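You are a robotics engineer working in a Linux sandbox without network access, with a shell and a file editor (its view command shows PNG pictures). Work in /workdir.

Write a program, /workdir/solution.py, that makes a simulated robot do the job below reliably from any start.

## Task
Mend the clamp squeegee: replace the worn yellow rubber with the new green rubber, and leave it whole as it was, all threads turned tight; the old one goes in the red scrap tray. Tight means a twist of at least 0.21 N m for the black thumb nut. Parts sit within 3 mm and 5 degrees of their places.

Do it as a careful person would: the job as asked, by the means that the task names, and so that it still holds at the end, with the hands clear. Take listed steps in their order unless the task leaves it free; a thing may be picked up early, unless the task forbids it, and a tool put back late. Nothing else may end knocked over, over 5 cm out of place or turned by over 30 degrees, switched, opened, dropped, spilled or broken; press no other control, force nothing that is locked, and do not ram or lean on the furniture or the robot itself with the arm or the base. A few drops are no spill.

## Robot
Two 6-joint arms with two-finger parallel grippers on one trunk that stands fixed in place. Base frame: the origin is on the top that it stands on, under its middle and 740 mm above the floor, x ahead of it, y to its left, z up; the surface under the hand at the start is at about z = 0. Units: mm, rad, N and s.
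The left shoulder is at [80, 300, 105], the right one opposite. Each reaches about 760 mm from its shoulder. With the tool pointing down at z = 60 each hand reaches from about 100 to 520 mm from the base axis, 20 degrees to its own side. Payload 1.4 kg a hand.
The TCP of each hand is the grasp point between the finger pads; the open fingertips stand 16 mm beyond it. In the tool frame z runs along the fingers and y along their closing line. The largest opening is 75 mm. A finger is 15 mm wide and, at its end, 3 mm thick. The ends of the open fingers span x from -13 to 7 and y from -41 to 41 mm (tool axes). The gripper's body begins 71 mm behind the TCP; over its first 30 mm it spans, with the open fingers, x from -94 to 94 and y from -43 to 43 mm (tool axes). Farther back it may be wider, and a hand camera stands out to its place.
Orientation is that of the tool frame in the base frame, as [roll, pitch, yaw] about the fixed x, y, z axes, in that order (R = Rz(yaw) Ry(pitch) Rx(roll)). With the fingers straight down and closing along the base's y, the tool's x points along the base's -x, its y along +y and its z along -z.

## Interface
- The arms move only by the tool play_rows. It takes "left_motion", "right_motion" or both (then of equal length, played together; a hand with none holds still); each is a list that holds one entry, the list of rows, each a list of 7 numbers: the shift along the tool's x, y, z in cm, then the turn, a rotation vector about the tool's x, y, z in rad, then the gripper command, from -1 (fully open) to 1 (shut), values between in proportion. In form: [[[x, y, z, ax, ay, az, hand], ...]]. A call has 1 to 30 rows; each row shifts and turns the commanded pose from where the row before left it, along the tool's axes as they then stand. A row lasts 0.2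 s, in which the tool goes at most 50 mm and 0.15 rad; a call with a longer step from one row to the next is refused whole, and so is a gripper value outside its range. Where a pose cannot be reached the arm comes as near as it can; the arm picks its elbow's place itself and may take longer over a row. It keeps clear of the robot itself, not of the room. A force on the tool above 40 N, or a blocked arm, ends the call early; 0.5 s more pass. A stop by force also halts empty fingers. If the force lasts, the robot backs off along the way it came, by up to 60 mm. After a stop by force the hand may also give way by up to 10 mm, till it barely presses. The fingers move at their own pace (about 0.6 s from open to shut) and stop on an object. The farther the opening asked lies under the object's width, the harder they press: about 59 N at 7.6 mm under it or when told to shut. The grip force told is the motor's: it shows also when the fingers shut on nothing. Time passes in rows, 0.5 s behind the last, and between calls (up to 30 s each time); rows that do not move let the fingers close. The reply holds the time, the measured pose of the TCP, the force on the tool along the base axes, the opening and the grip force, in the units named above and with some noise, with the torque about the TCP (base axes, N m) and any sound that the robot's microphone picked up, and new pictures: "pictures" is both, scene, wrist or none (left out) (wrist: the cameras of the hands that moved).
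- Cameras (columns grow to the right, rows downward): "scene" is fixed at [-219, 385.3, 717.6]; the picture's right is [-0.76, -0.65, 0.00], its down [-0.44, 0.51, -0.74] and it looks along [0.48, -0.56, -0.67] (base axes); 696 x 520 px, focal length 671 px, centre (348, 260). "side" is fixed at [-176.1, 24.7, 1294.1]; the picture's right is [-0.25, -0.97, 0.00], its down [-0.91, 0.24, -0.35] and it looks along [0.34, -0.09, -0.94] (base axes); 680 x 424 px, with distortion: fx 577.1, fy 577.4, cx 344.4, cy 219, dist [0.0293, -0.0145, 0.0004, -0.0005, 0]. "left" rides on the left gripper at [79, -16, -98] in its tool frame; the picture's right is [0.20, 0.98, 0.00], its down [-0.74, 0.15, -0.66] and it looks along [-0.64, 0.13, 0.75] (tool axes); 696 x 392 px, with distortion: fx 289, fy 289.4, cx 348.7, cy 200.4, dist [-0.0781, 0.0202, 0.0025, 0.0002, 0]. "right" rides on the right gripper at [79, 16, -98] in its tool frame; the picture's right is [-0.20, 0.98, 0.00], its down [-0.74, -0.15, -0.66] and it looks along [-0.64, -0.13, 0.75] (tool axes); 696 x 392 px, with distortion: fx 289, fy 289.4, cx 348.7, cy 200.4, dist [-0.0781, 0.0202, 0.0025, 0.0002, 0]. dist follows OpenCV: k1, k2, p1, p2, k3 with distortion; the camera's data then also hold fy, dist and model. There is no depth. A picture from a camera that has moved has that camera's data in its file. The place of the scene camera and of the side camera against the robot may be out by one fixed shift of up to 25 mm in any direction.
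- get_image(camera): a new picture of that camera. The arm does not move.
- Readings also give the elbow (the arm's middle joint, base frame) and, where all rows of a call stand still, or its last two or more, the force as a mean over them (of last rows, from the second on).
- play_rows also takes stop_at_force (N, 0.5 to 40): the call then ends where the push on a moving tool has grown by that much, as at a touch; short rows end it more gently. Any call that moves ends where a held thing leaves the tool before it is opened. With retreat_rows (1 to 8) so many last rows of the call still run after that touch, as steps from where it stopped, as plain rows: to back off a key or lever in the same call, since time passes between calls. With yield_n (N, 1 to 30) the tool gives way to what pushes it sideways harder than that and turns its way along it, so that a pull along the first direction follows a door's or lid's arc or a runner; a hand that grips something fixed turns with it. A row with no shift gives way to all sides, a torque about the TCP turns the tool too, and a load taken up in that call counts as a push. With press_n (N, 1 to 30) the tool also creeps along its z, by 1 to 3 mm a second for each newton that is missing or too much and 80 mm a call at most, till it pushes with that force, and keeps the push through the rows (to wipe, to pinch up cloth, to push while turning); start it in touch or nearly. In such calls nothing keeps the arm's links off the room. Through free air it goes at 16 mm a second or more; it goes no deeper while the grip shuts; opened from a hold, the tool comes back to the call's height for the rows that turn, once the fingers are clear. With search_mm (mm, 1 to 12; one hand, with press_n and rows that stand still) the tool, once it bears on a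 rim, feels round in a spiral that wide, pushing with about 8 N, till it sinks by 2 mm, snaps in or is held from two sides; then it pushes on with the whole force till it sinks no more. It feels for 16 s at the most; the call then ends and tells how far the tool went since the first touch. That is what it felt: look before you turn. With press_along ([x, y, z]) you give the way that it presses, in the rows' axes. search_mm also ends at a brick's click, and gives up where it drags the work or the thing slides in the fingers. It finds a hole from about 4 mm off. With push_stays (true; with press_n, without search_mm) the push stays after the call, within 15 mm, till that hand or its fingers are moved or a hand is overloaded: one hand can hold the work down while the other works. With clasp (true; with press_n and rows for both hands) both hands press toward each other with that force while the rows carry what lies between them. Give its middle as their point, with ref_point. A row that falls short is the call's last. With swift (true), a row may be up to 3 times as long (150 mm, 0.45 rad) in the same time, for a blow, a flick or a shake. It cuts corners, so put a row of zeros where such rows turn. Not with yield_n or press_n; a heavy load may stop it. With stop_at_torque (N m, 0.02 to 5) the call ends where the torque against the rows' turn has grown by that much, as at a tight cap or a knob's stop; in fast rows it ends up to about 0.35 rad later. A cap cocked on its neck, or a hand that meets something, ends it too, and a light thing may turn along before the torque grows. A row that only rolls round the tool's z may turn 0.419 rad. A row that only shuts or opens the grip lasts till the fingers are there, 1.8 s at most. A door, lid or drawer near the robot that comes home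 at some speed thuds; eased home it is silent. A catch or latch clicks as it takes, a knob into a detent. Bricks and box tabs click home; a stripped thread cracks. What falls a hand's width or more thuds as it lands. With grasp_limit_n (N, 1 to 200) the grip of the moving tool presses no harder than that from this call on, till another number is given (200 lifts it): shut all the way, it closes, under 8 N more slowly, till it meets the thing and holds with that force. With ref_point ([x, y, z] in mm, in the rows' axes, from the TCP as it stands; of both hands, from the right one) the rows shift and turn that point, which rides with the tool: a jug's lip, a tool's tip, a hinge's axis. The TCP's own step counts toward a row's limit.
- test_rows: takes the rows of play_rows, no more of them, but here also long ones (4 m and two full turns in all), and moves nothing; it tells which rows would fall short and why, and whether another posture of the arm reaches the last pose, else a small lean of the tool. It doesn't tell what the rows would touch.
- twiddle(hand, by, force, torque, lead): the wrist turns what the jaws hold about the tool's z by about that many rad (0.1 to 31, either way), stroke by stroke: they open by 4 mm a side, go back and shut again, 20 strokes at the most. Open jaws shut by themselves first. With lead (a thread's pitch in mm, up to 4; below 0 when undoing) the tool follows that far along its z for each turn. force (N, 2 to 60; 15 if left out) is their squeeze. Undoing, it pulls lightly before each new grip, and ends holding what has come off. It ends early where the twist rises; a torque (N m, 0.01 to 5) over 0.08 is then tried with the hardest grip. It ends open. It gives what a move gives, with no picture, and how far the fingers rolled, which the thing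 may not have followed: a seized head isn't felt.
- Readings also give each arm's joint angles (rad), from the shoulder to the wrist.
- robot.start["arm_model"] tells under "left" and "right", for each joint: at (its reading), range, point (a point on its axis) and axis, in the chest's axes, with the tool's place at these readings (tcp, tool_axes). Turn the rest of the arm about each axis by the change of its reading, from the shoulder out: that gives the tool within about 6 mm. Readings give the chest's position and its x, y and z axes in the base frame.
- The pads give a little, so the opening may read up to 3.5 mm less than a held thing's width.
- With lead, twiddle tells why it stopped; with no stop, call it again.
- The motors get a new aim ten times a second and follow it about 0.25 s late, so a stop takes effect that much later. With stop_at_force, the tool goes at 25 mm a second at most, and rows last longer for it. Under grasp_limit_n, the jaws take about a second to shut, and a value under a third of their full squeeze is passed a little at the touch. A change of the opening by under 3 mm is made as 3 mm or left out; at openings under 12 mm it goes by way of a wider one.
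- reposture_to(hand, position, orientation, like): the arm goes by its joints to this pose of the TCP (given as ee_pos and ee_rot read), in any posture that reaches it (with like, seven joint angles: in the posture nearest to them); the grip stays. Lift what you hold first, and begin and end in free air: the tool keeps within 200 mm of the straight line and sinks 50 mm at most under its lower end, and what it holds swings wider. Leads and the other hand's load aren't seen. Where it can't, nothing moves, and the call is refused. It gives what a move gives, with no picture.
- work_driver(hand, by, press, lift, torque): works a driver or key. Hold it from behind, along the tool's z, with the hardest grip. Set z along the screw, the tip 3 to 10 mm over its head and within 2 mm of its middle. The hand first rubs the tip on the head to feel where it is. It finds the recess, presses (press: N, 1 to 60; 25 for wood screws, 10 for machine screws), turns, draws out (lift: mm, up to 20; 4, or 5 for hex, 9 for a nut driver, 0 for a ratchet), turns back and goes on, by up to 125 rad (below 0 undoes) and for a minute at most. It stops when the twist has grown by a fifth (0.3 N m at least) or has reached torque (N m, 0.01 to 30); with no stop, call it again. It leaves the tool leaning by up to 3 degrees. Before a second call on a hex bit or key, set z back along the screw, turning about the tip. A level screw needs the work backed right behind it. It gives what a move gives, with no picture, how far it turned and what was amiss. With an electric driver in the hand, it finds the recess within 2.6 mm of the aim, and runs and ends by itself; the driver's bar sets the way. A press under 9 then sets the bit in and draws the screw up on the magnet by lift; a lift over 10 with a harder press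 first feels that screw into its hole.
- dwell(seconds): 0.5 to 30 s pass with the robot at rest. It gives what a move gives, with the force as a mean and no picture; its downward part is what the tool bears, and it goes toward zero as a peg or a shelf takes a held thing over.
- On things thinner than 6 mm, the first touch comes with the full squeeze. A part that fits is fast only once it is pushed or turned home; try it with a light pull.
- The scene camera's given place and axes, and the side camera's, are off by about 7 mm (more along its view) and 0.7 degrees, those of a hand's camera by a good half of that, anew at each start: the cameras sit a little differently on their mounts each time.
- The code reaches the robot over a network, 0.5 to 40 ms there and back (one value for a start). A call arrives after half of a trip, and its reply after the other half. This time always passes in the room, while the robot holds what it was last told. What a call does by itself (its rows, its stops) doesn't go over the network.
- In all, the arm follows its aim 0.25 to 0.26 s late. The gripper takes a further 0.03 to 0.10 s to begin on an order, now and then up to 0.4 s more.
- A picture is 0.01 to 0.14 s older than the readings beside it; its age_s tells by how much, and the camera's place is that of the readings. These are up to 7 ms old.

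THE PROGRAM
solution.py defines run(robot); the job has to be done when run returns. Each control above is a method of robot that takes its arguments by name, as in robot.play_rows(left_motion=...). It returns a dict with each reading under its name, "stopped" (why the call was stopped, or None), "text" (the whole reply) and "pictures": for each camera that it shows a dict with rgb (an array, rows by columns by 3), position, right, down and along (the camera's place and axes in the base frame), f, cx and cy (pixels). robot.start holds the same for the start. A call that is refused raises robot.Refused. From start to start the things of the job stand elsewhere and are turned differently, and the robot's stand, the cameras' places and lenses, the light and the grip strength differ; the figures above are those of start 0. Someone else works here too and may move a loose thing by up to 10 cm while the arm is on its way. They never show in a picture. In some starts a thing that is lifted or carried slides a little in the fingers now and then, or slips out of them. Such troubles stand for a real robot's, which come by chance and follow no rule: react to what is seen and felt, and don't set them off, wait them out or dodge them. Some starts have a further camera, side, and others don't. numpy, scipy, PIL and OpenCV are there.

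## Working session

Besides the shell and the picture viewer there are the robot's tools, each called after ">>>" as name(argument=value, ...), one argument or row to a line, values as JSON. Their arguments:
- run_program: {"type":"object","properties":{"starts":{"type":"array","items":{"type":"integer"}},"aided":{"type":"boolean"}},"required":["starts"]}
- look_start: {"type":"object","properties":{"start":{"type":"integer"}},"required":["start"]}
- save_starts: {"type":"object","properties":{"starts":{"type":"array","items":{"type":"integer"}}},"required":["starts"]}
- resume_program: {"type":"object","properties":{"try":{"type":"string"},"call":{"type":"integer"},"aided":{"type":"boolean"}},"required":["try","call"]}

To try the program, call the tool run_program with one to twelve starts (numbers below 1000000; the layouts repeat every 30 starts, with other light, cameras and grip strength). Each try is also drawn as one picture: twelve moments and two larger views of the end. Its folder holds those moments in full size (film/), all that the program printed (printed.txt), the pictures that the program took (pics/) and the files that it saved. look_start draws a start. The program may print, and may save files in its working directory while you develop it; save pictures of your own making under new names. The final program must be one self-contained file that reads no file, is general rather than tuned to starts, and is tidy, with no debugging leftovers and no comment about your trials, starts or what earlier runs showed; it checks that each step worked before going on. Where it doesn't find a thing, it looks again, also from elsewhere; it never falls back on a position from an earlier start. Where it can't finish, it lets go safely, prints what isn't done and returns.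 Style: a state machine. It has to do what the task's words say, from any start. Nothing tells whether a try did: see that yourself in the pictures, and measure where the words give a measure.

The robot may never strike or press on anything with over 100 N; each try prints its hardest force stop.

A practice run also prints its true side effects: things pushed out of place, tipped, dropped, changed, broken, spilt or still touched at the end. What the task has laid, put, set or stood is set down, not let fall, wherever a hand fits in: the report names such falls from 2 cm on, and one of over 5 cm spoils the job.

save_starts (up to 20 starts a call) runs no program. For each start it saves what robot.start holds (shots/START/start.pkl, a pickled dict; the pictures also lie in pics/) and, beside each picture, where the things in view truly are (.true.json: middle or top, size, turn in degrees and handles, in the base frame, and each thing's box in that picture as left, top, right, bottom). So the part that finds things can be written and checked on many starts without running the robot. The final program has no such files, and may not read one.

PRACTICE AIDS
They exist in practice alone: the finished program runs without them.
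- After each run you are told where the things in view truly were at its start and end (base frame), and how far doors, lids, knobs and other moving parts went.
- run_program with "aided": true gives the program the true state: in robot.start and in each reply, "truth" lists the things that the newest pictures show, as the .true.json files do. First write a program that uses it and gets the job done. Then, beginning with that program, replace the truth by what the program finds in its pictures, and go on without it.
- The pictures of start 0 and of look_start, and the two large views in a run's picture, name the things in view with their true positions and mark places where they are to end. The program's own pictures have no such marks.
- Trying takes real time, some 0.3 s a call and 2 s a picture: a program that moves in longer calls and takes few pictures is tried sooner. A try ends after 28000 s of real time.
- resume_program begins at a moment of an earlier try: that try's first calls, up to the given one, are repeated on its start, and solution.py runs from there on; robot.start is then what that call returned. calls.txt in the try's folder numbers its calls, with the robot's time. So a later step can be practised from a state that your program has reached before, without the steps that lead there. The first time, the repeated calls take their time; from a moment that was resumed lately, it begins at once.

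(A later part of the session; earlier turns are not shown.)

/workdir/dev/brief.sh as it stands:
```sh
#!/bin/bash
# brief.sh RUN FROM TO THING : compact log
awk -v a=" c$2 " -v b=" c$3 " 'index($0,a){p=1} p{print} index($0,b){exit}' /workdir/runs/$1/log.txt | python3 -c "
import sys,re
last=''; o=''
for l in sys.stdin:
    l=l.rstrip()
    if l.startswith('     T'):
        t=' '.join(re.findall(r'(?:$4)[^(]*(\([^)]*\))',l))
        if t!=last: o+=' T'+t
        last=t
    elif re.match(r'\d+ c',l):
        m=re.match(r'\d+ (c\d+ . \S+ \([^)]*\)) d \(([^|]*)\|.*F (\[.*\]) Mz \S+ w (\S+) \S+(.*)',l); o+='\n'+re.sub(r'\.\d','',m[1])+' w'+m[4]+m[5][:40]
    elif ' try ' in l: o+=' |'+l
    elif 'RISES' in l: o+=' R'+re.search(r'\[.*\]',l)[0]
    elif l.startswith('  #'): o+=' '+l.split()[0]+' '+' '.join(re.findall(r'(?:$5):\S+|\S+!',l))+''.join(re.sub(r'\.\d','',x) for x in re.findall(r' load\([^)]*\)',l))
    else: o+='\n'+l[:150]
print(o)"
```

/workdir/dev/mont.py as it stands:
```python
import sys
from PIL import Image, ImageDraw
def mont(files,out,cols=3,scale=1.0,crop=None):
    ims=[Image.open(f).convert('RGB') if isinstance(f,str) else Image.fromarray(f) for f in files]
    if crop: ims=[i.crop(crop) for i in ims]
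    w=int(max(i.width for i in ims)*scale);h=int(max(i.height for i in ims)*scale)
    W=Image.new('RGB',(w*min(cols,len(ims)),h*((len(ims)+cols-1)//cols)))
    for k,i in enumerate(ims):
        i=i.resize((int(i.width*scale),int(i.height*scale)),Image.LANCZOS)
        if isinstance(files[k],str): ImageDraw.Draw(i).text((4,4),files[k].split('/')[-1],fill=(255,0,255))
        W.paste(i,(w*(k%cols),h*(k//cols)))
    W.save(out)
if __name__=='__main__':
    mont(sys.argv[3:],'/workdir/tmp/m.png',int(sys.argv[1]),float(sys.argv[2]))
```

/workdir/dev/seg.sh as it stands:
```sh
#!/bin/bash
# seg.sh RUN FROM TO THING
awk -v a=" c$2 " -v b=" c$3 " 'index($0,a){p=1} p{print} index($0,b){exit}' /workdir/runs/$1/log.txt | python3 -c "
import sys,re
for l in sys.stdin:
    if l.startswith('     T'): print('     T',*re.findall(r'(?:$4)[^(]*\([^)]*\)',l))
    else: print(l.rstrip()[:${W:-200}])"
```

```bash
cd /workdir && dev/brief.sh 023_start44 222 290 new new | cut -c1-260; W=220 dev/seg.sh 023_start44 350 369 zzz | grep -v '^     T'
```

```text
c222 r travel/play2 (-109 137 82 | -0 -0 90) w64.4 #106 new:1.00 T(-108 144 14 y0 t0)
c223 r align/play2 (-108 138 46 | 0 0 89) w64.4 #107 new:1.00
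c224 r align/play2 (-106 142 25 | -0 -0 89) w64.4 #108 new:1.00
c225 r align/play2 (-108 139 25 | 0 0 89) w64.4 #109 new:1.00
c226 r pick/play2 (-108 138 25 | 0 0 89) w48.5 #110 new:0.91 load(-98 144 9 | 0 0 -0)
c227 r lift/play2 (-108 139 31 | -0 0 89) w48.4 #111 new:0.90 load(-98 144 14 | -0 0 -0) T(-108 144 19 y0 t0)
c228 r carry/play2 (-56 -41 48 | -0 0 90) w48.4 #112 new:0.85 load(-45 -34 34 | 0 -0 0) T(-55 -35 39 y0 t1) #113 new:0.85 load(-45 -34 34 | 0 -0 0)
c229 r carry/play2 (-10 -5 71 | 0 -0 90) w48.4 #114 new:0.91 load(0 -1 55 | 0 0 0) T(-10 -1 60 y0 t0)
c230 r align/play2 (-11 -3 66 | 0 0 89) w48.4 #115 new:0.91 load(-2 1 49 | 0 0 -0) T(-12 1 54 y0 t1)
c231 r align/play2 (-10 -4 67 | 0 -0 90) w48.4 #116 new:0.91 load(-0 0 51 | 0 0 0) T(-11 0 55 y0 t0)
c232 r thread_strip/play2 (-10 -6 55 | -0 0 90) w48.4 #117 new:0.91 load(-0 -0 39 | 0 -0 0) T(-11 -1 44 y0 t0)
c233 r fit_strip/play2 (-10 -4 39 | -0 -0 90) w48.4 #118 new:0.80 load(0 1 23 | 3 0 0) T(-10 0 28 y0 t4)
c234 r fit_strip/play2 (-10 -4 40 | -0 3 90) w48.4 #119 new:0.80 load(0 1 23 | 3 -0 0)
c235 r lift/play2 (-10 -5 75 | -0 3 90) w48.4 #120 new:0.87 load(-0 0 59 | 3 -0 0) T(-10 0 64 y0 t4) R[0.06 0.03]
Setback (put the new rubber on the studs): the new rubber does not reach its seat
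===== RECOVER call 235
c236 r carry/play2 (-30 26 79 | -0 3 90) w48.4
c237 r carry/play2 (-36 33 80 | -0 4 90) w62.4
c238 r carry/play2 (-36 32 80 | -0 4 89) w3.7
The DROP new 5 20 (-36.4 32.7 80.2 | -0.9 4.5 89.9) ['new (-33 31 28 y1 t12)']
c239 r open_and_rise/play2 (-36 32 80 | -0 4 89) w39.7
c240 r open_and_rise/play2 (-36 34 76 | -0 4 89) w39.7
===== FIT_NEW call 240
c241 r travel/play2 (-26 38 127 | 0 -0 41) w74.6 #122 new:0.00 T(-33 31 28 y1 t12) |  #123 try new:0.97 (-21.6 31.0 25.5 | 5.3 -9.7 0.6)
c242 r travel/play2 (-21 32 123 | 0 -0 80) w74.6 #124 new:0.97
c243 r travel/play2 (-39 -22 78 | -11 -5 90) w64.9 #125 new:0.89
c244 r align/play2 (-37 -22 58 | -10 -5 90) w64.9 #126 new:0.88
c245 r align/play2 (-33 -19 35 | -10 -5 90) w64.9 #127 new:0.75
c246 r pick/play2 (-32 -19 34 | -10 -5 90) w48.5 #128 new:0.79 load(-21 32 25 | 5 -11 0) T(-32 31 28 y1 t13)
c247 r lift/play2 (-35 -20 76 | -10 -4 90) w48.4 #129 new:0.79 load(-23 30 67 | 5 -10 0) T(-35 28 70 y1 t12) R[0.36 0.32]
c248 r carry/play2 (-108 94 46 | 0 0 89) w48.4 #131 new:0.80 load(-97 144 30 | -0 -0 -0) T(-108 143 34 y0 t1)
c249 r set_down/play2 (-108 95 32 | 0 0 89) w48.4
c250 r set_down/play2 (-109 96 25 | 0 0 89) w48.4 #132 new:0.82 load(-98 146 10 | -0 -0 -0) T(-109 144 14 y0 t1)
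c251 r release/play2 (-113 96 26 | 1 0 89) w64.3
c252 r travel/play2 (-108 97 81 | -0 -0 89) w64.4 #133 new:0.99 T(-109 144 14 y0 t0)
c253 r travel/play2 (-108 139 80 | -0 -0 89) w64.4 #134 new:1.00
c254 r align/play2 (-108 139 47 | 0 0 89) w64.4 #135 new:0.99
c255 r align/play2 (-109 139 26 | 0 0 89) w64.4 #136 new:0.98
c256 r pick/play2 (-109 139 25 | 0 -0 89) w48.4 #137 new:0.90 load(-98 144 9 | -0 -0 -0)
c257 r lift/play2 (-108 139 31 | 0 0 89) w48.4 #138 new:0.90 load(-98 143 14 | -0 0 -0) T(-109 144 18 y0 t0)
c258 r carry/play2 (-57 -39 50 | 0 -0 90) w48.4 #139 new:0.89 load(-47 -33 35 | 0 -0 0) T(-57 -34 40 y0 t1) #140 new:0.89 load(-47 -33 35 | 0 -0 0)
c259 r carry/play2 (-7 -3 71 | -0 -0 90) w48.4 #141 new:0.92 load(2 0 55 | 0 0 -0) T(-8 1 59 y0 t0)
c260 r align/play2 (-11 -4 65 | 0 -0 89) w48.4 #142 new:0.89 load(-0 -1 48 | 0 0 -0) T(-11 -1 53 y0 t0)
c261 r align/play2 (-10 -4 69 | 0 -0 90) w48.4 #143 new:0.90 load(-0 -0 52 | -0 0 0) T(-11 0 57 y0 t0)
c262 r align/play2 (-9 -4 68 | -0 -0 90) w48.4 #144 new:0.90 load(0 1 51 | 0 -0 0) T(-10 1 56 y0 t1)
c263 r align/play2 (-11 -4 68 | 0 -0 90) w48.4 #145 new:0.89 load(-0 -0 52 | 0 -0 -0) T(-11 -1 56 y0 t0)
c264 r thread_strip/play2 (-11 -5 54 | -0 -0 89) w48.4 #146 new:0.89 load(-0 -0 37 | 0 -0 0) T(-11 -1 42 y0 t0)
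c265 r fit_strip/play2 (-9 -4 39 | -0 -0 90) w48.4 #147 new:0.88 load(-0 1 23 | 3 0 0) T(-11 0 28 y0 t4)
c266 r fit_strip/play2 (-10 -4 40 | -0 2 89) w48.4 #148 new:0.88 load(-0 1 23 | 3 -0 0)
c267 r lift/play2 (-9 -4 74 | -0 2 90) w48.4 #149 new:0.86 load(1 1 57 | 3 -0 0) T(-9 1 62 y0 t3) R[ 0.07 -0.09]
Setback (put the new rubber on the studs): the new rubber does not reach its seat
===== RECOVER call 267
c268 r carry/play2 (-107 141 48 | -0 5 90) w48.4 #151 new:0.90 load(-94 143 31 | -0 -0 -0) T(-105 143 34 y0 t1)
c269 r set_down/play2 (-110 141 32 | -0 5 89) w48.4
c270 r set_down/play2 (-109 141 27 | -0 5 89) w48.4 #152 new:0.90 load(-100 144 10 | 0 -0 -0) T(-110 144 14 y0 t0)
c271 r release/play2 (-110 140 28 | -0 5 89) w64.4
c272 r travel/play2 (-108 140 79 | -0 0 89) w64.4 #153 new:1.00
===== FIT_NEW call 272
c273 r travel/play2 (-109 139 78 | 0 0 89) w64.4 #154 new:1.00
c274 r align/play2 (-111 138 50 | -0 -0 89) w64.4 #155 new:1.00
c275 r align/play2 (-110 138 25 | -0 -0 89) w64.4 #156 new:1.00
c276 r pick/play2 (-109 138 25 | -0 -0 89) w48.4 #157 new:0.91 load(-99 144 9 | -0 -0 -0)
c277 r lift/play2 (-110 139 33 | -0 -0 89) w48.4 #158 new:0.92 load(-99 144 16 | -0 0 -0) T(-109 145 20 y0 t0)
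c278 r carry/play2 (-56 -39 48 | 0 -0 89) w48.4 #159 new:0.91 load(-47 -31 33 | 0 -0 0) T(-57 -32 38 y0 t1) #160 new:0.91 load(-47 -31 33 | 0 -0 0)
c279 r carry/play2 (-10 -6 71 | 0 -0 90) w48.4 #161 new:0.88 load(-0 -0 55 | 0 0 0) T(-10 -1 59 y0 t0)
c280 r align/play2 (-10 -5 67 | 0 -0 89) w48.4 #162 new:0.91 load(-0 -1 50 | -0 0 -0) T(-10 -2 55 y0 t0)
c281 r align/play2 (-9 -6 68 | -0 -0 89) w48.4 #163 new:0.89 load(-0 -0 51 | -0 -0 -0) T(-10 0 56 y0 t0)
c282 r thread_strip/play2 (-11 -5 54 | -0 -0 90) w48.4 #164 new:0.89 load(-0 -0 38 | 0 -0 0) T(-11 -1 42 y0 t0)
c283 r fit_strip/play2 (-10 -3 39 | -0 -0 89) w48.4 #165 new:0.76 load(0 1 23 | 3 -0 -0) T(-10 0 28 y0 t4)
c284 r fit_strip/play2 (-9 -5 39 | -1 2 89) w48.4 #166 new:0.75 load(0 1 22 | 2 -0 -0) T(-10 0 27 y0 t3)
c285 r lift/play2 (-9 -4 74 | -0 2 90) w48.4 #167 new:0.91 load(1 1 57 | 2 -0 0) T(-9 1 61 y0 t3) R[0.06 0.01]
Setback (put the new rubber on the studs): the new rubber does not reach its seat
===== RECOVER call 285
c286 r carry/play2 (-111 141 46 | -0 4 89) w48.4 #169 new:0.90 load(-98 144 29 | 0 -0 -0) T(-109 145 32 y0 t1)
c287 r set_down/play2 (-110 140 32 | -0 5 89) w48.4
c288 r set_down/play2 (-109 140 27 | -0 5 89) w48.4 #170 new:0.88 load(-99 144 10 | 0 -0 -0) T(-110 145 14 y0 t0)
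c289 r release/play2 (-110 140 27 | -0 5 89) w64.4
c290 r travel/play2 (-109 141 81 | -0 0 90) w64.4
1174 c350 r align/play2 (1.0 -3.8 45.4 | 4.3 0.2 89.9) d (0.1 -0.5 0.1 | -0.2 -0.1 -0.0) F [ 1.3 -0.2 -0.7] Mz -0.01 w 42.5 0.1
  #226 (1.4 -4.3 45.4 | 4.3 0.2 89.8) B:1.00 H:0.70 new:0.70 bar:0.72 n1:1.00 s1
1175 c351 r pick/play2 (0.5 -5.0 45.5 | 4.5 0.2 89.8) d (-0.7 0.5 0.0 | 0.2 -0.1 -0.0) F [0.3 0.  0.3] Mz 0.02 w 27.5 52.9
  #227 (0.4 -4.5 45.5 | 4.5 0.1 89.9) B:1.00 H:0.73 new:0.70 bar:0.93 n1:1.00 s2 load(-1.1 -0.1 28.1 | 0.1 4.1 0.1) in(-0.1 -0.5 0.0 | 0.2 -0.4 0.2) H(-0.1 0.5 0.0 | 0.0 0.0 -0.0)
1177 c352 r fit_strip/play2 (-0.7 -3.3 45.9 | 0.7 -0.5 89.6) d (0.6 0.8 6.4 | 0.3 -0.7 -0.1) F [ 0.4 -0.2  3.4] Mz 0.03 w 27.5 52.5
  #228 (-1.0 -4.4 45.9 | 0.9 -0.4 89.6) B:0.99 H:0.75 new:0.70 bar:0.89 n1:1.00 s5 load(-1.3 0.4 28.5 | 0.6 0.5 -0.2) in(-0.1 -0.4 0.1 | 0.1 -0.4 0.2) H(-0.1 0.7 0.0 | 0.0 0.0 -0.0)
1178 c353 r release/play2 (-0.6 -5.1 43.8 | 0.3 -0.5 89.7) d (-0.1 0.4 4.4 | -0.3 -0.7 -0.0) F [0.7 0.8 2.3] Mz 0.03 w 43.4 0.0
1180 c354 r travel/play2 (-0.7 -6.2 80.1 | -0.1 0.1 89.3) d (-1.2 0.4 0.1 | -0.1 0.1 -0.4) F [ 1.1 -0.5  0.2] Mz -0.01 w 43.4 0.1
  #229 (-0.6 -6.2 80.2 | -0.2 0.1 89.2) B:1.00 H:0.84 new:0.70 bar:0.76 n1:1.00 s2
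===== START_RIGHT_NUT call 354
   TEXT ["right hand out of reach, approached as far as the arm can: row 15 (row 15: the arm would meet the robot's body; short by 18.0 mm and 0.105 rad)"]
1184 c355 r travel/play2 (-183.2 -197.4 82.0 | -0.2 20.6 4.0) d (-3.7 152.4 0.1 | -23.9 -1.7 44.7) F [0.2 0.3 1.5] Mz 0.01 w 43.4 0.1 STOP fell short of its aim
Setback (start the right nut): the right arm fell short of its aim
===== RECOVER call 355
   TEXT ["right hand out of reach, approached as far as the arm can: row 3 (row 3: the arm would meet the robot's body; short by 4.0 mm and 0.017 rad)"]
1185 c356 r open_and_rise/play2 (-184.6 -199.3 83.1 | -0.3 20.9 3.9) d (-1.8 -1.8 0.5 | -0.0 0.3 -0.2) F [0.  0.4 0.5] Mz 0.03 w 43.4 0.0 STOP fell short of its aim
Setback (empty the hands): the right arm fell short of its aim
===== RECOVER call 356
1188 c357 r open_and_rise/play2 (-183.3 -200.3 83.6 | -1.0 21.6 3.7) d (1.0 -1.2 0.9 | -0.6 0.7 -0.3) F [-0.4  0.2  0.6] Mz 0.02 w 43.4 0.2
===== START_RIGHT_NUT call 357
   TEXT ["right hand out of reach, approached as far as the arm can: row 1 (row 1: the arm would meet the robot's body; short by 16.0 mm and 0.07 rad)"]
1189 c358 r travel/play2 (-185.6 -202.7 83.5 | -1.1 21.5 2.5) d (5.1 147.0 5.2 | -13.8 9.5 45.0) F [0.3 0.4 0.4] Mz 0.0 w 43.4 0.0 STOP fell short of its aim
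Setback (start the right nut): the right arm fell short of its aim
===== RECOVER call 358
   TEXT ["right hand out of reach, approached as far as the arm can: row 3 (row 3: the arm would meet the robot's body; short by 5.0 mm and 0.035 rad)"]
1190 c359 r open_and_rise/play2 (-187.0 -203.8 84.4 | -1.4 22.1 2.3) d (-1.7 -1.1 0.3 | -0.2 0.6 -0.2) F [0.  1.1 0.1] Mz 0.03 w 43.4 0.0 STOP fell short of its aim
Setback (empty the hands): the right arm fell short of its aim
===== RECOVER call 359
1193 c360 r open_and_rise/play2 (-185.6 -204.7 85.4 | -1.8 22.7 2.3) d (1.0 -1.1 1.4 | -0.5 0.6 -0.0) F [ 0.   0.  -0.2] Mz 0.02 w 43.4 0.1
===== START_RIGHT_NUT call 360
   TEXT ["right hand out of reach, approached as far as the arm can: row 1 (row 1: the arm would meet the robot's body; short by 14.0 mm and 0.07 rad)"]
1194 c361 r travel/play2 (-189.0 -209.3 85.2 | -1.8 22.7 0.1) d (-1.7 140.0 5.1 | -23.9 -1.3 40.3) F [ 0.1 -0.3  0.7] Mz -0.01 w 43.4 0.1 STOP fell short of its aim
Setback (start the right nut): the right arm fell short of its aim
===== RECOVER call 361
   TEXT ["right hand out of reach, approached as far as the arm can: row 3 (row 3: the arm would meet the robot's body; short by 4.0 mm and 0.017 rad)"]
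1195 c362 r open_and_rise/play2 (-189.6 -209.8 86.3 | -2.2 23.4 0.0) d (-1.1 -0.5 0.8 | -0.3 0.7 -0.1) F [0.7 0.4 0.6] Mz -0.01 w 43.4 0.0 STOP fell short of its aim
Setback (empty the hands): the right arm fell short of its aim
===== RECOVER call 362
   TEXT ["right hand out of reach, approached as far as the arm can: row 3 (row 3: the arm would meet the robot's body; short by 4.0 mm and 0.017 rad)"]
1196 c363 r open_and_rise/play2 (-189.9 -209.7 86.0 | -2.4 23.2 -0.2) d (-0.1 0.1 -0.4 | -0.1 -0.2 -0.2) F [ 0.6 -0.6 -0.9] Mz 0.01 w 43.4 0.1 STOP fell short of its aim
Setback (empty the hands): the right arm fell short of its aim
===== RECOVER call 363
   TEXT ["right hand out of reach, approached as far as the arm can: row 3 (row 3: the arm would meet the robot's body; short by 3.0 mm and 0.017 rad)"]
1198 c364 r open_and_rise/play2 (-190.0 -209.1 87.9 | -2.4 23.2 -0.2) d (-0.9 0.5 1.7 | 0.0 0.0 -0.1) F [0.7 0.3 0.3] Mz 0.0 w 43.4 0.1 STOP fell short of its aim
Setback (empty the hands): the right arm fell short of its aim
===== RECOVER call 364
   TEXT ["right hand out of reach, approached as far as the arm can: row 3 (row 3: the arm would meet the robot's body; short by 4.0 mm and 0.017 rad)"]
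1199 c365 r open_and_rise/play2 (-190.4 -209.6 87.4 | -2.6 23.3 -0.1) d (-0.2 -0.5 -0.6 | -0.3 0.1 0.1) F [ 0.  -0.3 -0.3] Mz 0.01 w 43.4 0.1 STOP fell short of its aim
Setback (empty the hands): the right arm fell short of its aim
===== GIVE_UP call 365
   TEXT ["right hand out of reach, approached as far as the arm can: row 3 (row 3: the arm would meet the robot's body; short by 4.0 mm and 0.017 rad)"]
1200 c366 r open_and_rise/play2 (-190.0 -209.4 87.7 | -2.6 23.4 -0.3) d (0.3 0.2 0.5 | 0.0 0.1 -0.1) F [ 0.3 -0.7 -0.3] Mz 0.05 w 43.4 0.1 STOP fell short of its aim
Setback (let go and report): the right arm fell short of its aim
   TEXT ["right hand out of reach, approached as far as the arm can: row 3 (row 3: the arm would meet the robot's body; short by 4.0 mm and 0.017 rad)"]
1201 c367 r open_and_rise/play2 (-190.2 -209.5 87.6 | -2.7 23.5 -0.1) d (-0.1 -0.1 -0.3 | -0.2 0.1 0.1) F [ 0.5 -0.9  0.6] Mz -0.02 w 43.4 0.1 STOP fell short of its aim
Setback (let go and report): the right arm fell short of its aim
1204 c368 r travel/play2 (51.5 -196.9 118.5 | 0.5 2.5 -1.0) d (-0.2 -0.0 -0.8 | 0.0 -0.4 0.3) F [-1.1  0.  -0.2] Mz 0.02 w 43.4 0.0
1207 c369 l open_and_rise/play2 (69.5 401.9 111.5 | -1.7 4.3 -5.0) d (1.1 -1.1 -2.0 | 0.1 0.4 -0.3) F [-0.2 -0.5  0.3] Mz -0.03 w 64.4 0.0
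```

```bash
cd /workdir && dev/brief.sh 023_start44 68 96 blac n0 | cut -c1-260; ls runs/023_start44/film | head -20; python3 dev/mont.py 2 0.8 runs/023_start44/fit/113.jpg runs/023_start44/fit/118.jpg runs/023_start44/fit/229.jpg runs/023_start44/fit/106.jpg
```

```text
c68 r comes_off/play2 (0 -62 71 | 0 -0 119) w26.6
c69 r comes_off/play2 (1 -62 74 | 0 -0 119) w26.6 R[-0.11 -0.39]
c70 r carry/play2 (1 -61 74 | -0 -0 119) w26.6
c71 r carry/play2 (-0 -62 75 | -0 -0 115) w40.6
c72 r carry/play2 (2 -59 77 | -1 -0 115) w3.2
The DROP n0 1 20 (2.6 -59.7 77.4 | -1.5 -0.4 115.1) ['blac(-1 59 46 y0 t0)', 'blac(26 -55 31 y183 t87)']
Setback (take off the right nut): the right arm the held thing left the tool
===== RECOVER call 72
c73 r open_and_rise/play2 (2 -59 77 | -1 -0 115) w40.2
c74 r open_and_rise/play2 (-0 -60 79 | -1 -0 115) w40.2
===== UNDO_RIGHT_NUT call 74
c75 r travel/play2 (-18 -55 123 | -0 0 25) w75.0 #15 n0:0.49 T(-1 59 46 y0 t0) (26 -52 31 y189 t90) |  #16 try n0:0.67 (8.4 -51.5 51.6 | -0.0 90.0 -3.2)
c76 r travel/play2 (-20 -51 126 | 0 -0 65) w75.0 #17 n0:0.28! |  #18 try n0:0.61 (31.4 -56.9 39.8 | 0.0 90.0 172.9)
c77 r travel/play2 (-20 -52 125 | -0 -0 -14) w75.0 #19 n0:0.46 |  #20 try n0:0.63 (126.8 54.1 9.7 | -0.0 -0.0 0.6)
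c78 r travel/play2 (-45 0 126 | 0 0 28) w75.0 #21 n0:0.14 |  #22 try n0:0.73 (87.1 53.8 54.5 | upside 180)
c79 r travel/play2 (-19 55 128 | -0 -0 73) w75.0 #23 n0:0.17! |  #24 try n0:0.61 (96.8 51.4 55.4 | upside 180)
c80 r travel/play2 (-20 54 123 | 0 0 -6) w75.0 #25 n0:0.49 |  #26 try n0:0.65 (123.9 74.5 25.1 | upside 180)
c81 r travel/play2 (-121 -62 140 | 0 -0 91) w75.0 #27 n0:0.57
c82 r travel/play2 (-17 76 125 | -0 -0 73) w75.0 #28 n0:0.43 |  #29 try n0:0.67 (129.3 61.2 9.8 | -0.0 0.0 0.7)
c83 r travel/play2 (-20 73 122 | -0 0 -7) w75.0 #30 n0:0.12 |  #31 try n0:0.65 (92.4 47.9 54.7 | upside 180)
c84 r travel/play2 (-71 -188 130 | 0 0 -0) w75.0 #32 n0:0.35 |  #33 try n0:0.64 (28.2 -59.0 52.3 | -0.0 89.9 -171.1)
c85 r travel/play2 (-18 -61 125 | -0 0 62) w75.0 #34 n0:0.41 |  #35 try n0:0.76 (28.0 -47.9 30.6 | -0.0 90.0 -1.7)
c86 r travel/play2 (-20 -58 124 | 0 0 -18) w75.0 #36 n0:0.58
c87 r travel/play2 (-110 60 134 | 0 -0 57) w75.0 #37 n0:0.54 |  #38 try n0:0.76 (118.7 11.9 24.8 | upside 180)
c88 r travel/play2 (-18 11 125 | -0 -0 66) w75.0 #39 n0:0.17! |  #40 try n0:0.80 (19.1 -52.1 30.2 | -0.0 90.1 4.9)
c89 r travel/play2 (-20 12 124 | -0 -0 -13) w75.0 #41 n0:0.50 |  #42 try n0:0.72 (8.4 -51.7 52.0 | -0.0 90.0 -10.1)
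c90 r travel/play2 (48 -196 121 | -0 2 -1) w75.0
c91 l travel/play2 (-77 211 119 | -0 0 -63) w75.0 #43  |  #44 try n0:0.69 (5.2 -24.5 51.6 | -0.0 90.0 14.3)
c92 l travel/play2 (-60 240 123 | 0 -0 -11) w75.0 #45 n0:0.68
c93 l travel/play2 (-39 308 120 | 0 0 -68) w75.0 #46  |  #47 try n0:0.81 (-305.4 -290.8 13.8 | 0.0 90.0 -45.0)
===== UNDO_LEFT_NUT call 93
c94 l travel/play2 (74 395 115 | -2 3 -5) w75.0
c95 r travel/play2 (-1 58 79 | -0 -0 41) w44.0 #48 
c96 r align/play2 (-2 56 55 | 0 0 41) w44.0
00_0s.png
01_42s.png
02_71s.png
03_113s.png
04_175s.png
05_282s.png
06_354s.png
07_540s.png
08_748s.png
09_974s.png
10_1080s.png
11_1207s.png
```

View /workdir/tmp/m.png

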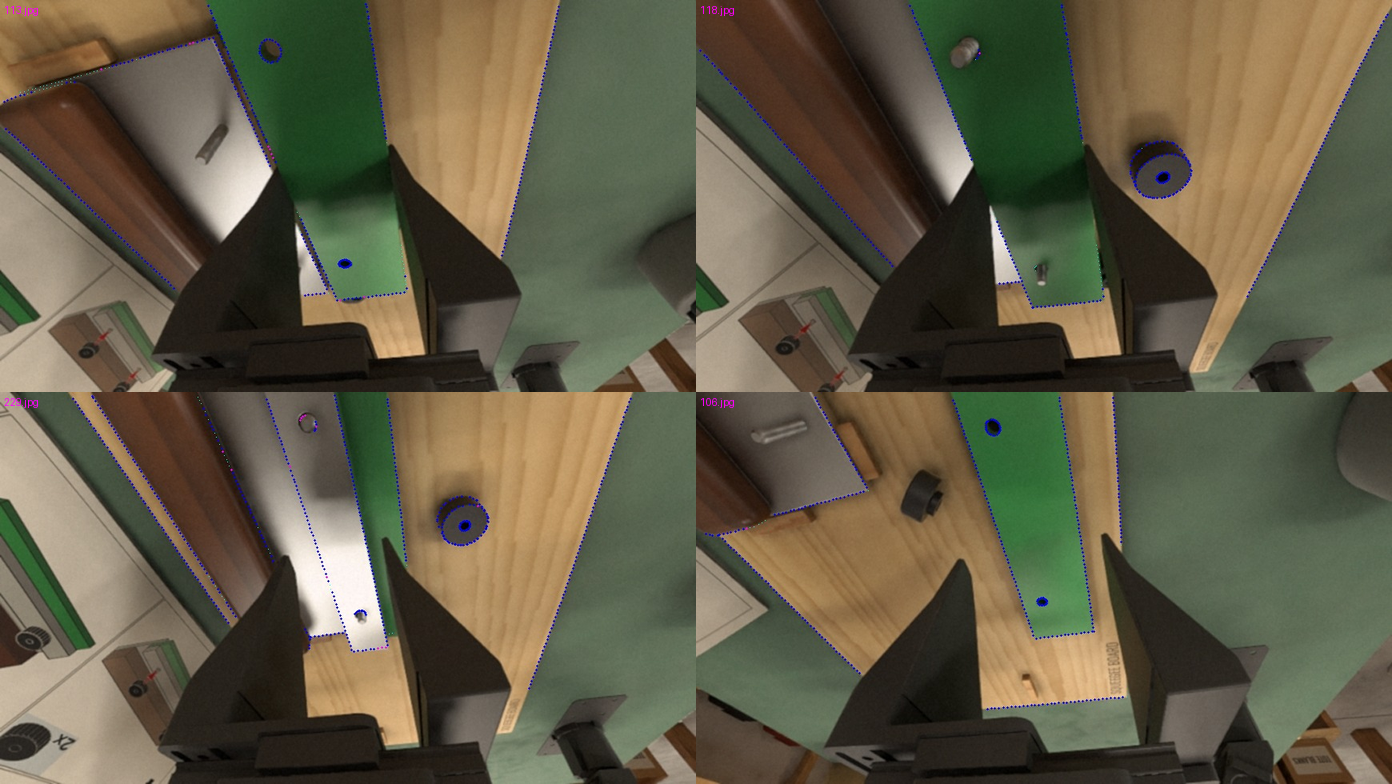

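```bash
cd /workdir && python3 dev/mont.py 2 0.8 runs/023_start44/fit/0{16,18,20,22,35,47}.jpg; cat dev/off.py dev/t_search.py
```

```text
from core import *
from scipy.optimize import least_squares
from mont import mont
class Fake:
    def __init__(s,n): s.start=pickle.load(open(f'/workdir/shots/{n%30}/start.pkl','rb'))
_f={}
def state(run,i,prior=False):
    f=pickle.load(open(f'/workdir/runs/{run}/fit/{i:03d}.pkl','rb'))
    n=int(run.split('start')[1].split('_')[0])%30
    n=n if n<20 else 0
    if n not in _f: _f[n]=Fake(n)
    J=Job(_f[n]); A=getattr(J,f['side']); A.joints,A.errors,A.mount,A.width=f['joints'],f['errors'].copy(),f['mount'],f['width']; A.plan=A.sighted_at=A.joints
    A.reply=dict(pictures={f['side']:f['pic']}); A.doubt=np.diag((A.ERROR_DRIFT*2+1e-4)**2)
    for t in J.things:
        P,held,m=f['things'][t.name]; t.pose=P
        if held: t.holder=A; A.load=t; t.pose=inv(A.tool())@P; t.doubt=t.spread(1,1,1,1); t.squash(A.width)
    if prior:
        p=f['prior']; A.errors,A.doubt,A.sighted_at=p['errors'],p['doubt'],p['sighted_at']
        for t in J.things: t.pose,t.doubt=p['things'][t.name]
    return J,A,A.view()
def rays(v,U):
    K=np.array([[v.focal[0],0,v.centre[0]],[0,v.focal[1],v.centre[1]],[0,0,1]])
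    n=cv2.undistortPointsIter(np.array(U,float).reshape(-1,1,2),K,np.array(v.dist,float),None,None,(3,30,1e-9)).reshape(-1,2);return np.c_[n,np.ones(len(n))]

def crop(fit,thing,r=45,s=4):
    im=overlay(fit,s); c=fit.view.project(apply(fit.in_camera(fit.change)[thing],thing.corners.mean(0)))
    im=cv2.copyMakeBorder(im,r*s,r*s,r*s,r*s,cv2.BORDER_CONSTANT); x,y=np.int32(np.clip(c,0,fit.view.size-1)*s)
    im=im[y:y+2*r*s,x:x+2*r*s].copy(); cv2.putText(im,'%.2f'%fit.matches[thing],(4,16),0,.55,(255,255,255),2); return im
def sheet(ims,cols=5):
    ims=list(ims)+[np.zeros_like(ims[0])]*(-len(ims)%cols)
    cv2.imwrite('/workdir/tmp/m.png',np.vstack([np.hstack(ims[i:i+cols]) for i in range(0,len(ims),cols)])[...,::-1])
from off import *
import sys,time
run,name=sys.argv[1:3]; ims=[]
for i in map(int,sys.argv[3:]):
    J,A,v=state(run,i); t={SHORT[t.name]:t for t in J.things}[name]; t.match=0; t0=time.time(); J.search(A,v,t)
    print(i,'%.1fs'%(time.time()-t0),'%.2f'%t.match,ps(t.pose@t.middle)); ims.append(overlay(Fit(J,A,v,NARROW[1:]),1.1))
sheet(ims,2)
```

View /workdir/tmp/m.png

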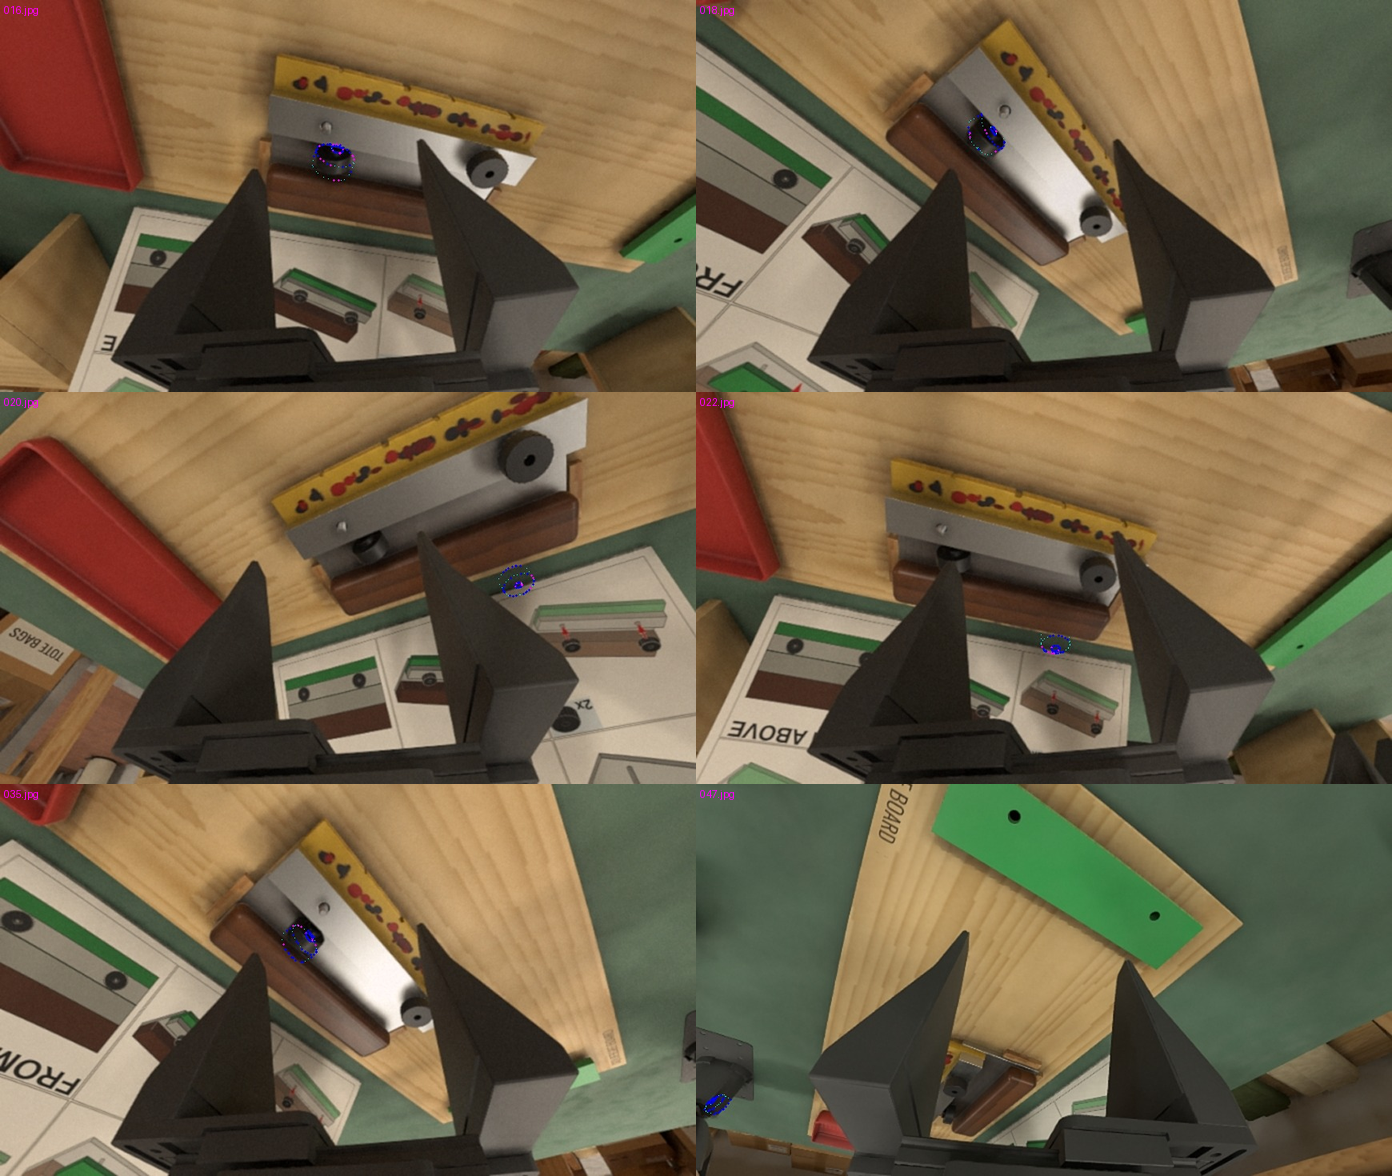

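```bash
cd /workdir && dev/brief.sh 023_start47 244 332 clam bar | sed 's#/play2##' | cut -c1-200
```

```text
c244 r carry (-34 -96 75 | -0 0 49) w3.1
The DROP bar 11 21 (-34.5 -96.3 75.1 | -0.3 0.5 49.4) ['clam(-27 -102 38 y-49 t37)']
Setback (put the clamp bar back): the right arm the held thing left the tool
===== RECOVER call 244
c245 r open_and_rise (-34 -96 75 | -0 0 49) w40.0
c246 r open_and_rise (-33 -94 80 | -0 0 50) w40.0
===== FIT_BAR call 246
c247 r travel (-30 -93 125 | -0 0 24) w75.0 #109 bar:0.09! T(-27 -102 38 y-49 t37) |  #110 try bar:0.70 (112.5 -61.0 24.6 | 2.1 24.2 1.8)
c248 r travel (-20 -61 124 | -0 -0 59) w75.0 #111 bar:0.50 |  #112 try bar:0.91 (122.7 -67.2 18.5 | 4.1 27.7 4.1)
c249 r travel (-19 -60 125 | 0 0 -20) w75.0 #113 bar:0.80
c250 r travel (101 -105 82 | -40 -3 91) w27.4 #114 bar:0.32
Setback (put the clamp bar back): the clamp bar is not where it was
===== RECOVER call 250
c251 r open_and_rise (102 -106 80 | -40 -3 92) w43.4
c252 r open_and_rise (101 -106 79 | -40 -3 92) w43.4
===== FIT_BAR call 252
c253 r travel (-19 -67 125 | -0 0 17) w75.0 #115 bar:0.70
c254 r travel (-19 -66 124 | 0 0 58) w75.0 #116 bar:0.80
c255 r travel (108 -75 80 | -28 -3 92) w27.4 #117 bar:0.22
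c256 r align (106 -75 49 | -28 -3 92) w27.4 #118 bar:0.44
c257 r align (116 -73 48 | -28 -2 90) w27.4 #119 bar:0.53
c258 r align (128 -71 30 | -28 -2 90) w27.4 #120 bar:0.36 T(-27 -102 38 y-49 t36)
c259 r align (128 -71 28 | -29 -2 90) w27.4 #121 bar:0.45 T(-27 -102 37 y-49 t36)
c260 r align (129 -71 28 | -29 -2 90) w27.4 #122 bar:0.36
c261 r align (128 -72 29 | -29 -2 90) w27.4 #123 bar:0.45
c262 r align (128 -72 29 | -29 -2 90) w27.4 #124 bar:0.36
c263 r pick (128 -72 29 | -29 -2 90) w0.0
Setback (put the clamp bar back): the clamp bar is not in the fingers
===== RECOVER call 263
c264 r open_and_rise (133 -72 32 | -30 -2 90) w39.8
c265 r open_and_rise (132 -72 78 | -29 -2 90) w40.0
===== FIT_BAR call 265
c266 r travel (-21 -68 125 | 0 -0 17) w75.0 #125  |  #126 try bar:0.70 (131.2 -37.6 10.5 | -10.9 22.0 -16.3)
c267 r travel (-19 -35 124 | 0 -0 61) w75.0 #127 bar:0.27 |  #128 try bar:0.70 (120.0 -76.2 19.8 | -0.6 32.3 -1.9)
c268 r travel (-18 -37 126 | 0 0 -18) w75.0 #129 bar:0.42 |  #130 try bar:0.80 (115.6 -51.5 24.3 | -1.2 26.6 -2.9)
c269 r travel (-45 -2 124 | -0 0 28) w75.0 #131 bar:0.32 |  #132 try bar:0.80 (112.0 -59.2 23.8 | -1.6 22.8 -3.5)
c270 r travel (-20 -58 125 | 0 -0 59) w75.0 #133 bar:0.48 |  #134 try bar:0.82 (115.1 -61.8 25.7 | 0.8 28.8 -0.1)
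c271 r travel (-19 -58 124 | 0 -0 -20) w75.0 #135 bar:0.78
c272 r travel (94 -98 80 | -40 -1 89) w27.4 #136 bar:0.31
Setback (put the clamp bar back): the clamp bar is not where it was
===== RECOVER call 272
c273 r open_and_rise (94 -99 78 | -40 -1 89) w43.4
c274 r open_and_rise (93 -100 77 | -39 -0 89) w43.4
===== FIT_BAR call 274
c275 r travel (-18 -61 126 | 0 -0 18) w75.0 #137 bar:0.47 |  #138 try bar:0.70 (142.0 -18.9 30.9 | 2.4 -123.8 -1.9)
c276 r travel (-21 -19 124 | 0 0 63) w75.0 #139 bar:0.64 |  #140 try bar:0.78 (121.9 -71.7 19.7 | 0.3 29.2 -0.8)
c277 r travel (-18 -18 125 | 0 -0 -16) w75.0 #141 bar:0.47 |  #142 try bar:0.70 (125.0 -70.8 15.6 | -0.2 25.4 -1.6)
c278 r travel (-42 -1 124 | -0 0 28) w75.0 #143 bar:0.37 |  #144 try bar:0.89 (130.4 -75.6 9.6 | -0.6 21.8 -2.0)
c279 r travel (145 -78 85 | -12 2 -92) w33.9 #145 bar:0.00! n0:0.35!
Setback (put the clamp bar back): the clamp bar is not where it was
===== RECOVER call 279
c280 r open_and_rise (144 -76 85 | -12 2 -93) w49.8
c281 r open_and_rise (143 -78 82 | -12 2 -93) w49.8
===== FIT_BAR call 281
c282 r travel (-19 -76 125 | 0 0 16) w74.8 #146 bar:0.58 |  #147 try bar:0.70 (118.3 -50.5 24.3 | 1.9 25.1 2.1)
c283 r travel (-19 -49 124 | 0 0 60) w74.8 #148 bar:0.45 |  #149 try bar:0.82 (120.1 -79.0 25.0 | 1.2 28.4 1.1)
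c284 r travel (-19 -51 124 | 0 -0 -19) w74.8 #150 bar:0.22 |  #151 try bar:0.80 (116.4 -56.0 27.0 | -0.1 26.2 -0.6)
c285 r travel (-46 -0 124 | -0 0 28) w74.8 #152 bar:0.33 |  #153 try bar:0.89 (114.2 -60.1 25.1 | 0.4 22.2 0.2)
c286 r travel (-19 -60 124 | -0 0 59) w74.8 #154 bar:0.46 |  #155 try bar:0.70 (119.5 -76.7 23.9 | 0.3 31.7 0.2)
c287 r travel (-20 -59 124 | 0 -0 -20) w74.8 #156 bar:0.44 |  #157 try bar:0.91 (116.9 -43.2 26.6 | -0.4 26.2 -1.1)
c288 r travel (-71 -192 130 | -0 -0 0) w74.8 #158 bar:0.56 |  #159 try bar:1.00 (106.2 20.0 24.2 | 0.2 35.8 0.0)
c289 r travel (-17 21 125 | -0 -0 71) w74.8 #160 bar:0.14! |  #161 try bar:0.70 (124.7 -64.9 20.8 | 0.4 33.3 0.2)
c290 r travel (-20 19 124 | 0 0 -9) w74.8 #162 bar:0.70
c291 r travel (-120 -60 141 | 0 -0 91) w74.8 #163 bar:0.70
c292 r travel (-19 -66 123 | -0 0 58) w74.8 #164 bar:0.44 |  #165 try bar:0.82 (121.5 -75.1 23.4 | 1.6 27.3 1.8)
c293 r travel (-19 -67 125 | 0 -0 -21) w74.8 #166 bar:0.67 |  #167 try bar:0.91 (116.9 -52.2 27.0 | -1.2 26.6 -2.1)
c294 r travel (-109 59 134 | -0 0 57) w74.8 #168 bar:0.68 |  #169 try bar:0.99 (135.6 -30.0 8.2 | 0.2 18.2 -0.1)
c295 r travel (-19 -29 124 | 0 0 62) w74.8 #170 bar:0.49 |  #171 try bar:0.75 (121.4 -74.6 22.6 | -0.3 32.1 -0.8)
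c296 r travel (-19 -29 125 | 0 0 -17) w74.8 #172 bar:0.42 |  #173 try bar:0.70 (144.3 -79.1 32.4 | 1.8 -123.3 -1.1)
c297 r travel (103 -164 120 | -0 2 3) w74.8
c298 l travel (-74 210 126 | -0 0 -63) w75.0 #174 bar:0.53 |  #175 try bar:0.70 (112.5 28.0 27.0 | 0.4 21.2 -0.2)
c299 l travel (-60 241 122 | 0 -0 -11) w75.0 #176 bar:0.35 |  #177 try bar:0.70 (103.3 -14.9 30.9 | 3.0 20.2 4.2)
c300 l travel (-40 309 119 | -0 -0 -68) w75.0 #178  |  #179 try bar:0.70 (119.6 87.1 24.8 | -0.2 24.2 -0.8)
c301 l travel (-20 87 126 | -1 -1 -0) w75.0 #180 bar:0.70
c302 l travel (-21 89 121 | 1 -2 -81) w75.0 #181 bar:0.33 |  #182 try bar:0.62 (-25.6 -122.1 13.7 | 2.1 4.3 -58.9)
c303 l travel (78 425 113 | -2 1 0) w75.0
c304 r travel (-41 -134 81 | 4 -1 31) w42.8 #183 bar:0.06!
Setback (put the clamp bar back): the clamp bar is not where it was
===== RECOVER call 304
c305 r open_and_rise (-42 -136 80 | 4 -2 30) w42.8
===== FIT_BAR call 305
c306 r travel (-26 -122 123 | -0 -0 16) w74.8 #184 bar:0.06! |  #185 try bar:0.70 (115.7 -79.1 25.2 | -1.2 23.9 -2.1)
c307 r travel (-20 -79 125 | -0 0 56) w74.8 #186 bar:0.27
c308 r travel (-21 -78 125 | 0 0 -23) w74.8 #187 bar:0.49 |  #188 try bar:0.90 (116.6 -55.2 27.0 | -1.1 26.6 -2.0)
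c309 r travel (-70 -189 131 | -0 -0 0) w74.8 #189 bar:0.44 |  #190 try bar:0.99 (105.1 23.0 25.5 | -2.0 35.4 -3.5)
c310 r travel (-17 21 125 | -0 0 71) w74.8 #191 bar:0.00! |  #192 try bar:0.70 (121.9 -77.6 23.6 | 0.2 33.7 -0.1)
c311 r travel (-21 24 124 | 0 0 -8) w74.8 #193 bar:0.70
c312 r travel (-44 1 124 | 0 0 28) w74.8 #194 bar:0.37 |  #195 try bar:0.70 (112.5 66.6 27.2 | 0.9 22.3 1.0)
c313 r travel (-20 67 125 | -0 0 75) w74.8 #196 bar:0.32 |  #197 try bar:0.82 (123.6 26.1 22.9 | 1.7 33.7 1.8)
c314 r travel (-19 67 124 | -0 0 -4) w74.8 #198 bar:0.70
c315 r travel (-121 -58 141 | -0 -0 92) w74.8 #199 bar:0.97
c316 r travel (108 16 77 | -28 -2 91) w27.2 #200 bar:0.22
Setback (put the clamp bar back): the clamp bar is not where it was
===== RECOVER call 316
c317 r open_and_rise (108 17 76 | -28 -2 92) w43.1
c318 r open_and_rise (108 16 78 | -28 -1 92) w43.1
===== FIT_BAR call 318
c319 r travel (-19 25 125 | 0 0 30) w75.0 #201 bar:0.96
c320 r travel (103 18 79 | 40 3 -88) w27.4 #202 bar:0.34
c321 r align (103 18 54 | 40 2 -88) w27.4 #203 bar:0.36
c322 r align (106 18 52 | 40 1 -88) w27.4 #204 bar:0.00
c323 r align (123 20 39 | 41 2 -89) w27.4 #205 bar:0.18
c324 r align (124 21 39 | 41 2 -89) w27.4 #206 bar:0.23
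c325 r align (124 21 39 | 40 2 -89) w27.4 #207 bar:0.23
c326 r align (124 21 39 | 41 2 -89) w27.2 #208 bar:0.18
c327 r align (124 21 39 | 41 2 -89) w27.2 #209 bar:0.24
Setback (put the clamp bar back): the clamp bar cannot be lined up with
===== RECOVER call 327
c328 r open_and_rise (129 23 45 | 42 2 -89) w43.1
c329 r open_and_rise (126 21 73 | 40 2 -89) w43.1
===== FIT_BAR call 329
c330 r travel (-18 28 127 | 0 -0 30) w75.0 #210 bar:0.88
c331 r travel (108 17 79 | 28 1 -88) w27.2 #211 bar:0.00!
Setback (put the clamp bar back): the clamp bar is not where it was
===== GIVE_UP call 331
c332 r open_and_rise (108 18 80 | 28 1 -87) w43.1
```

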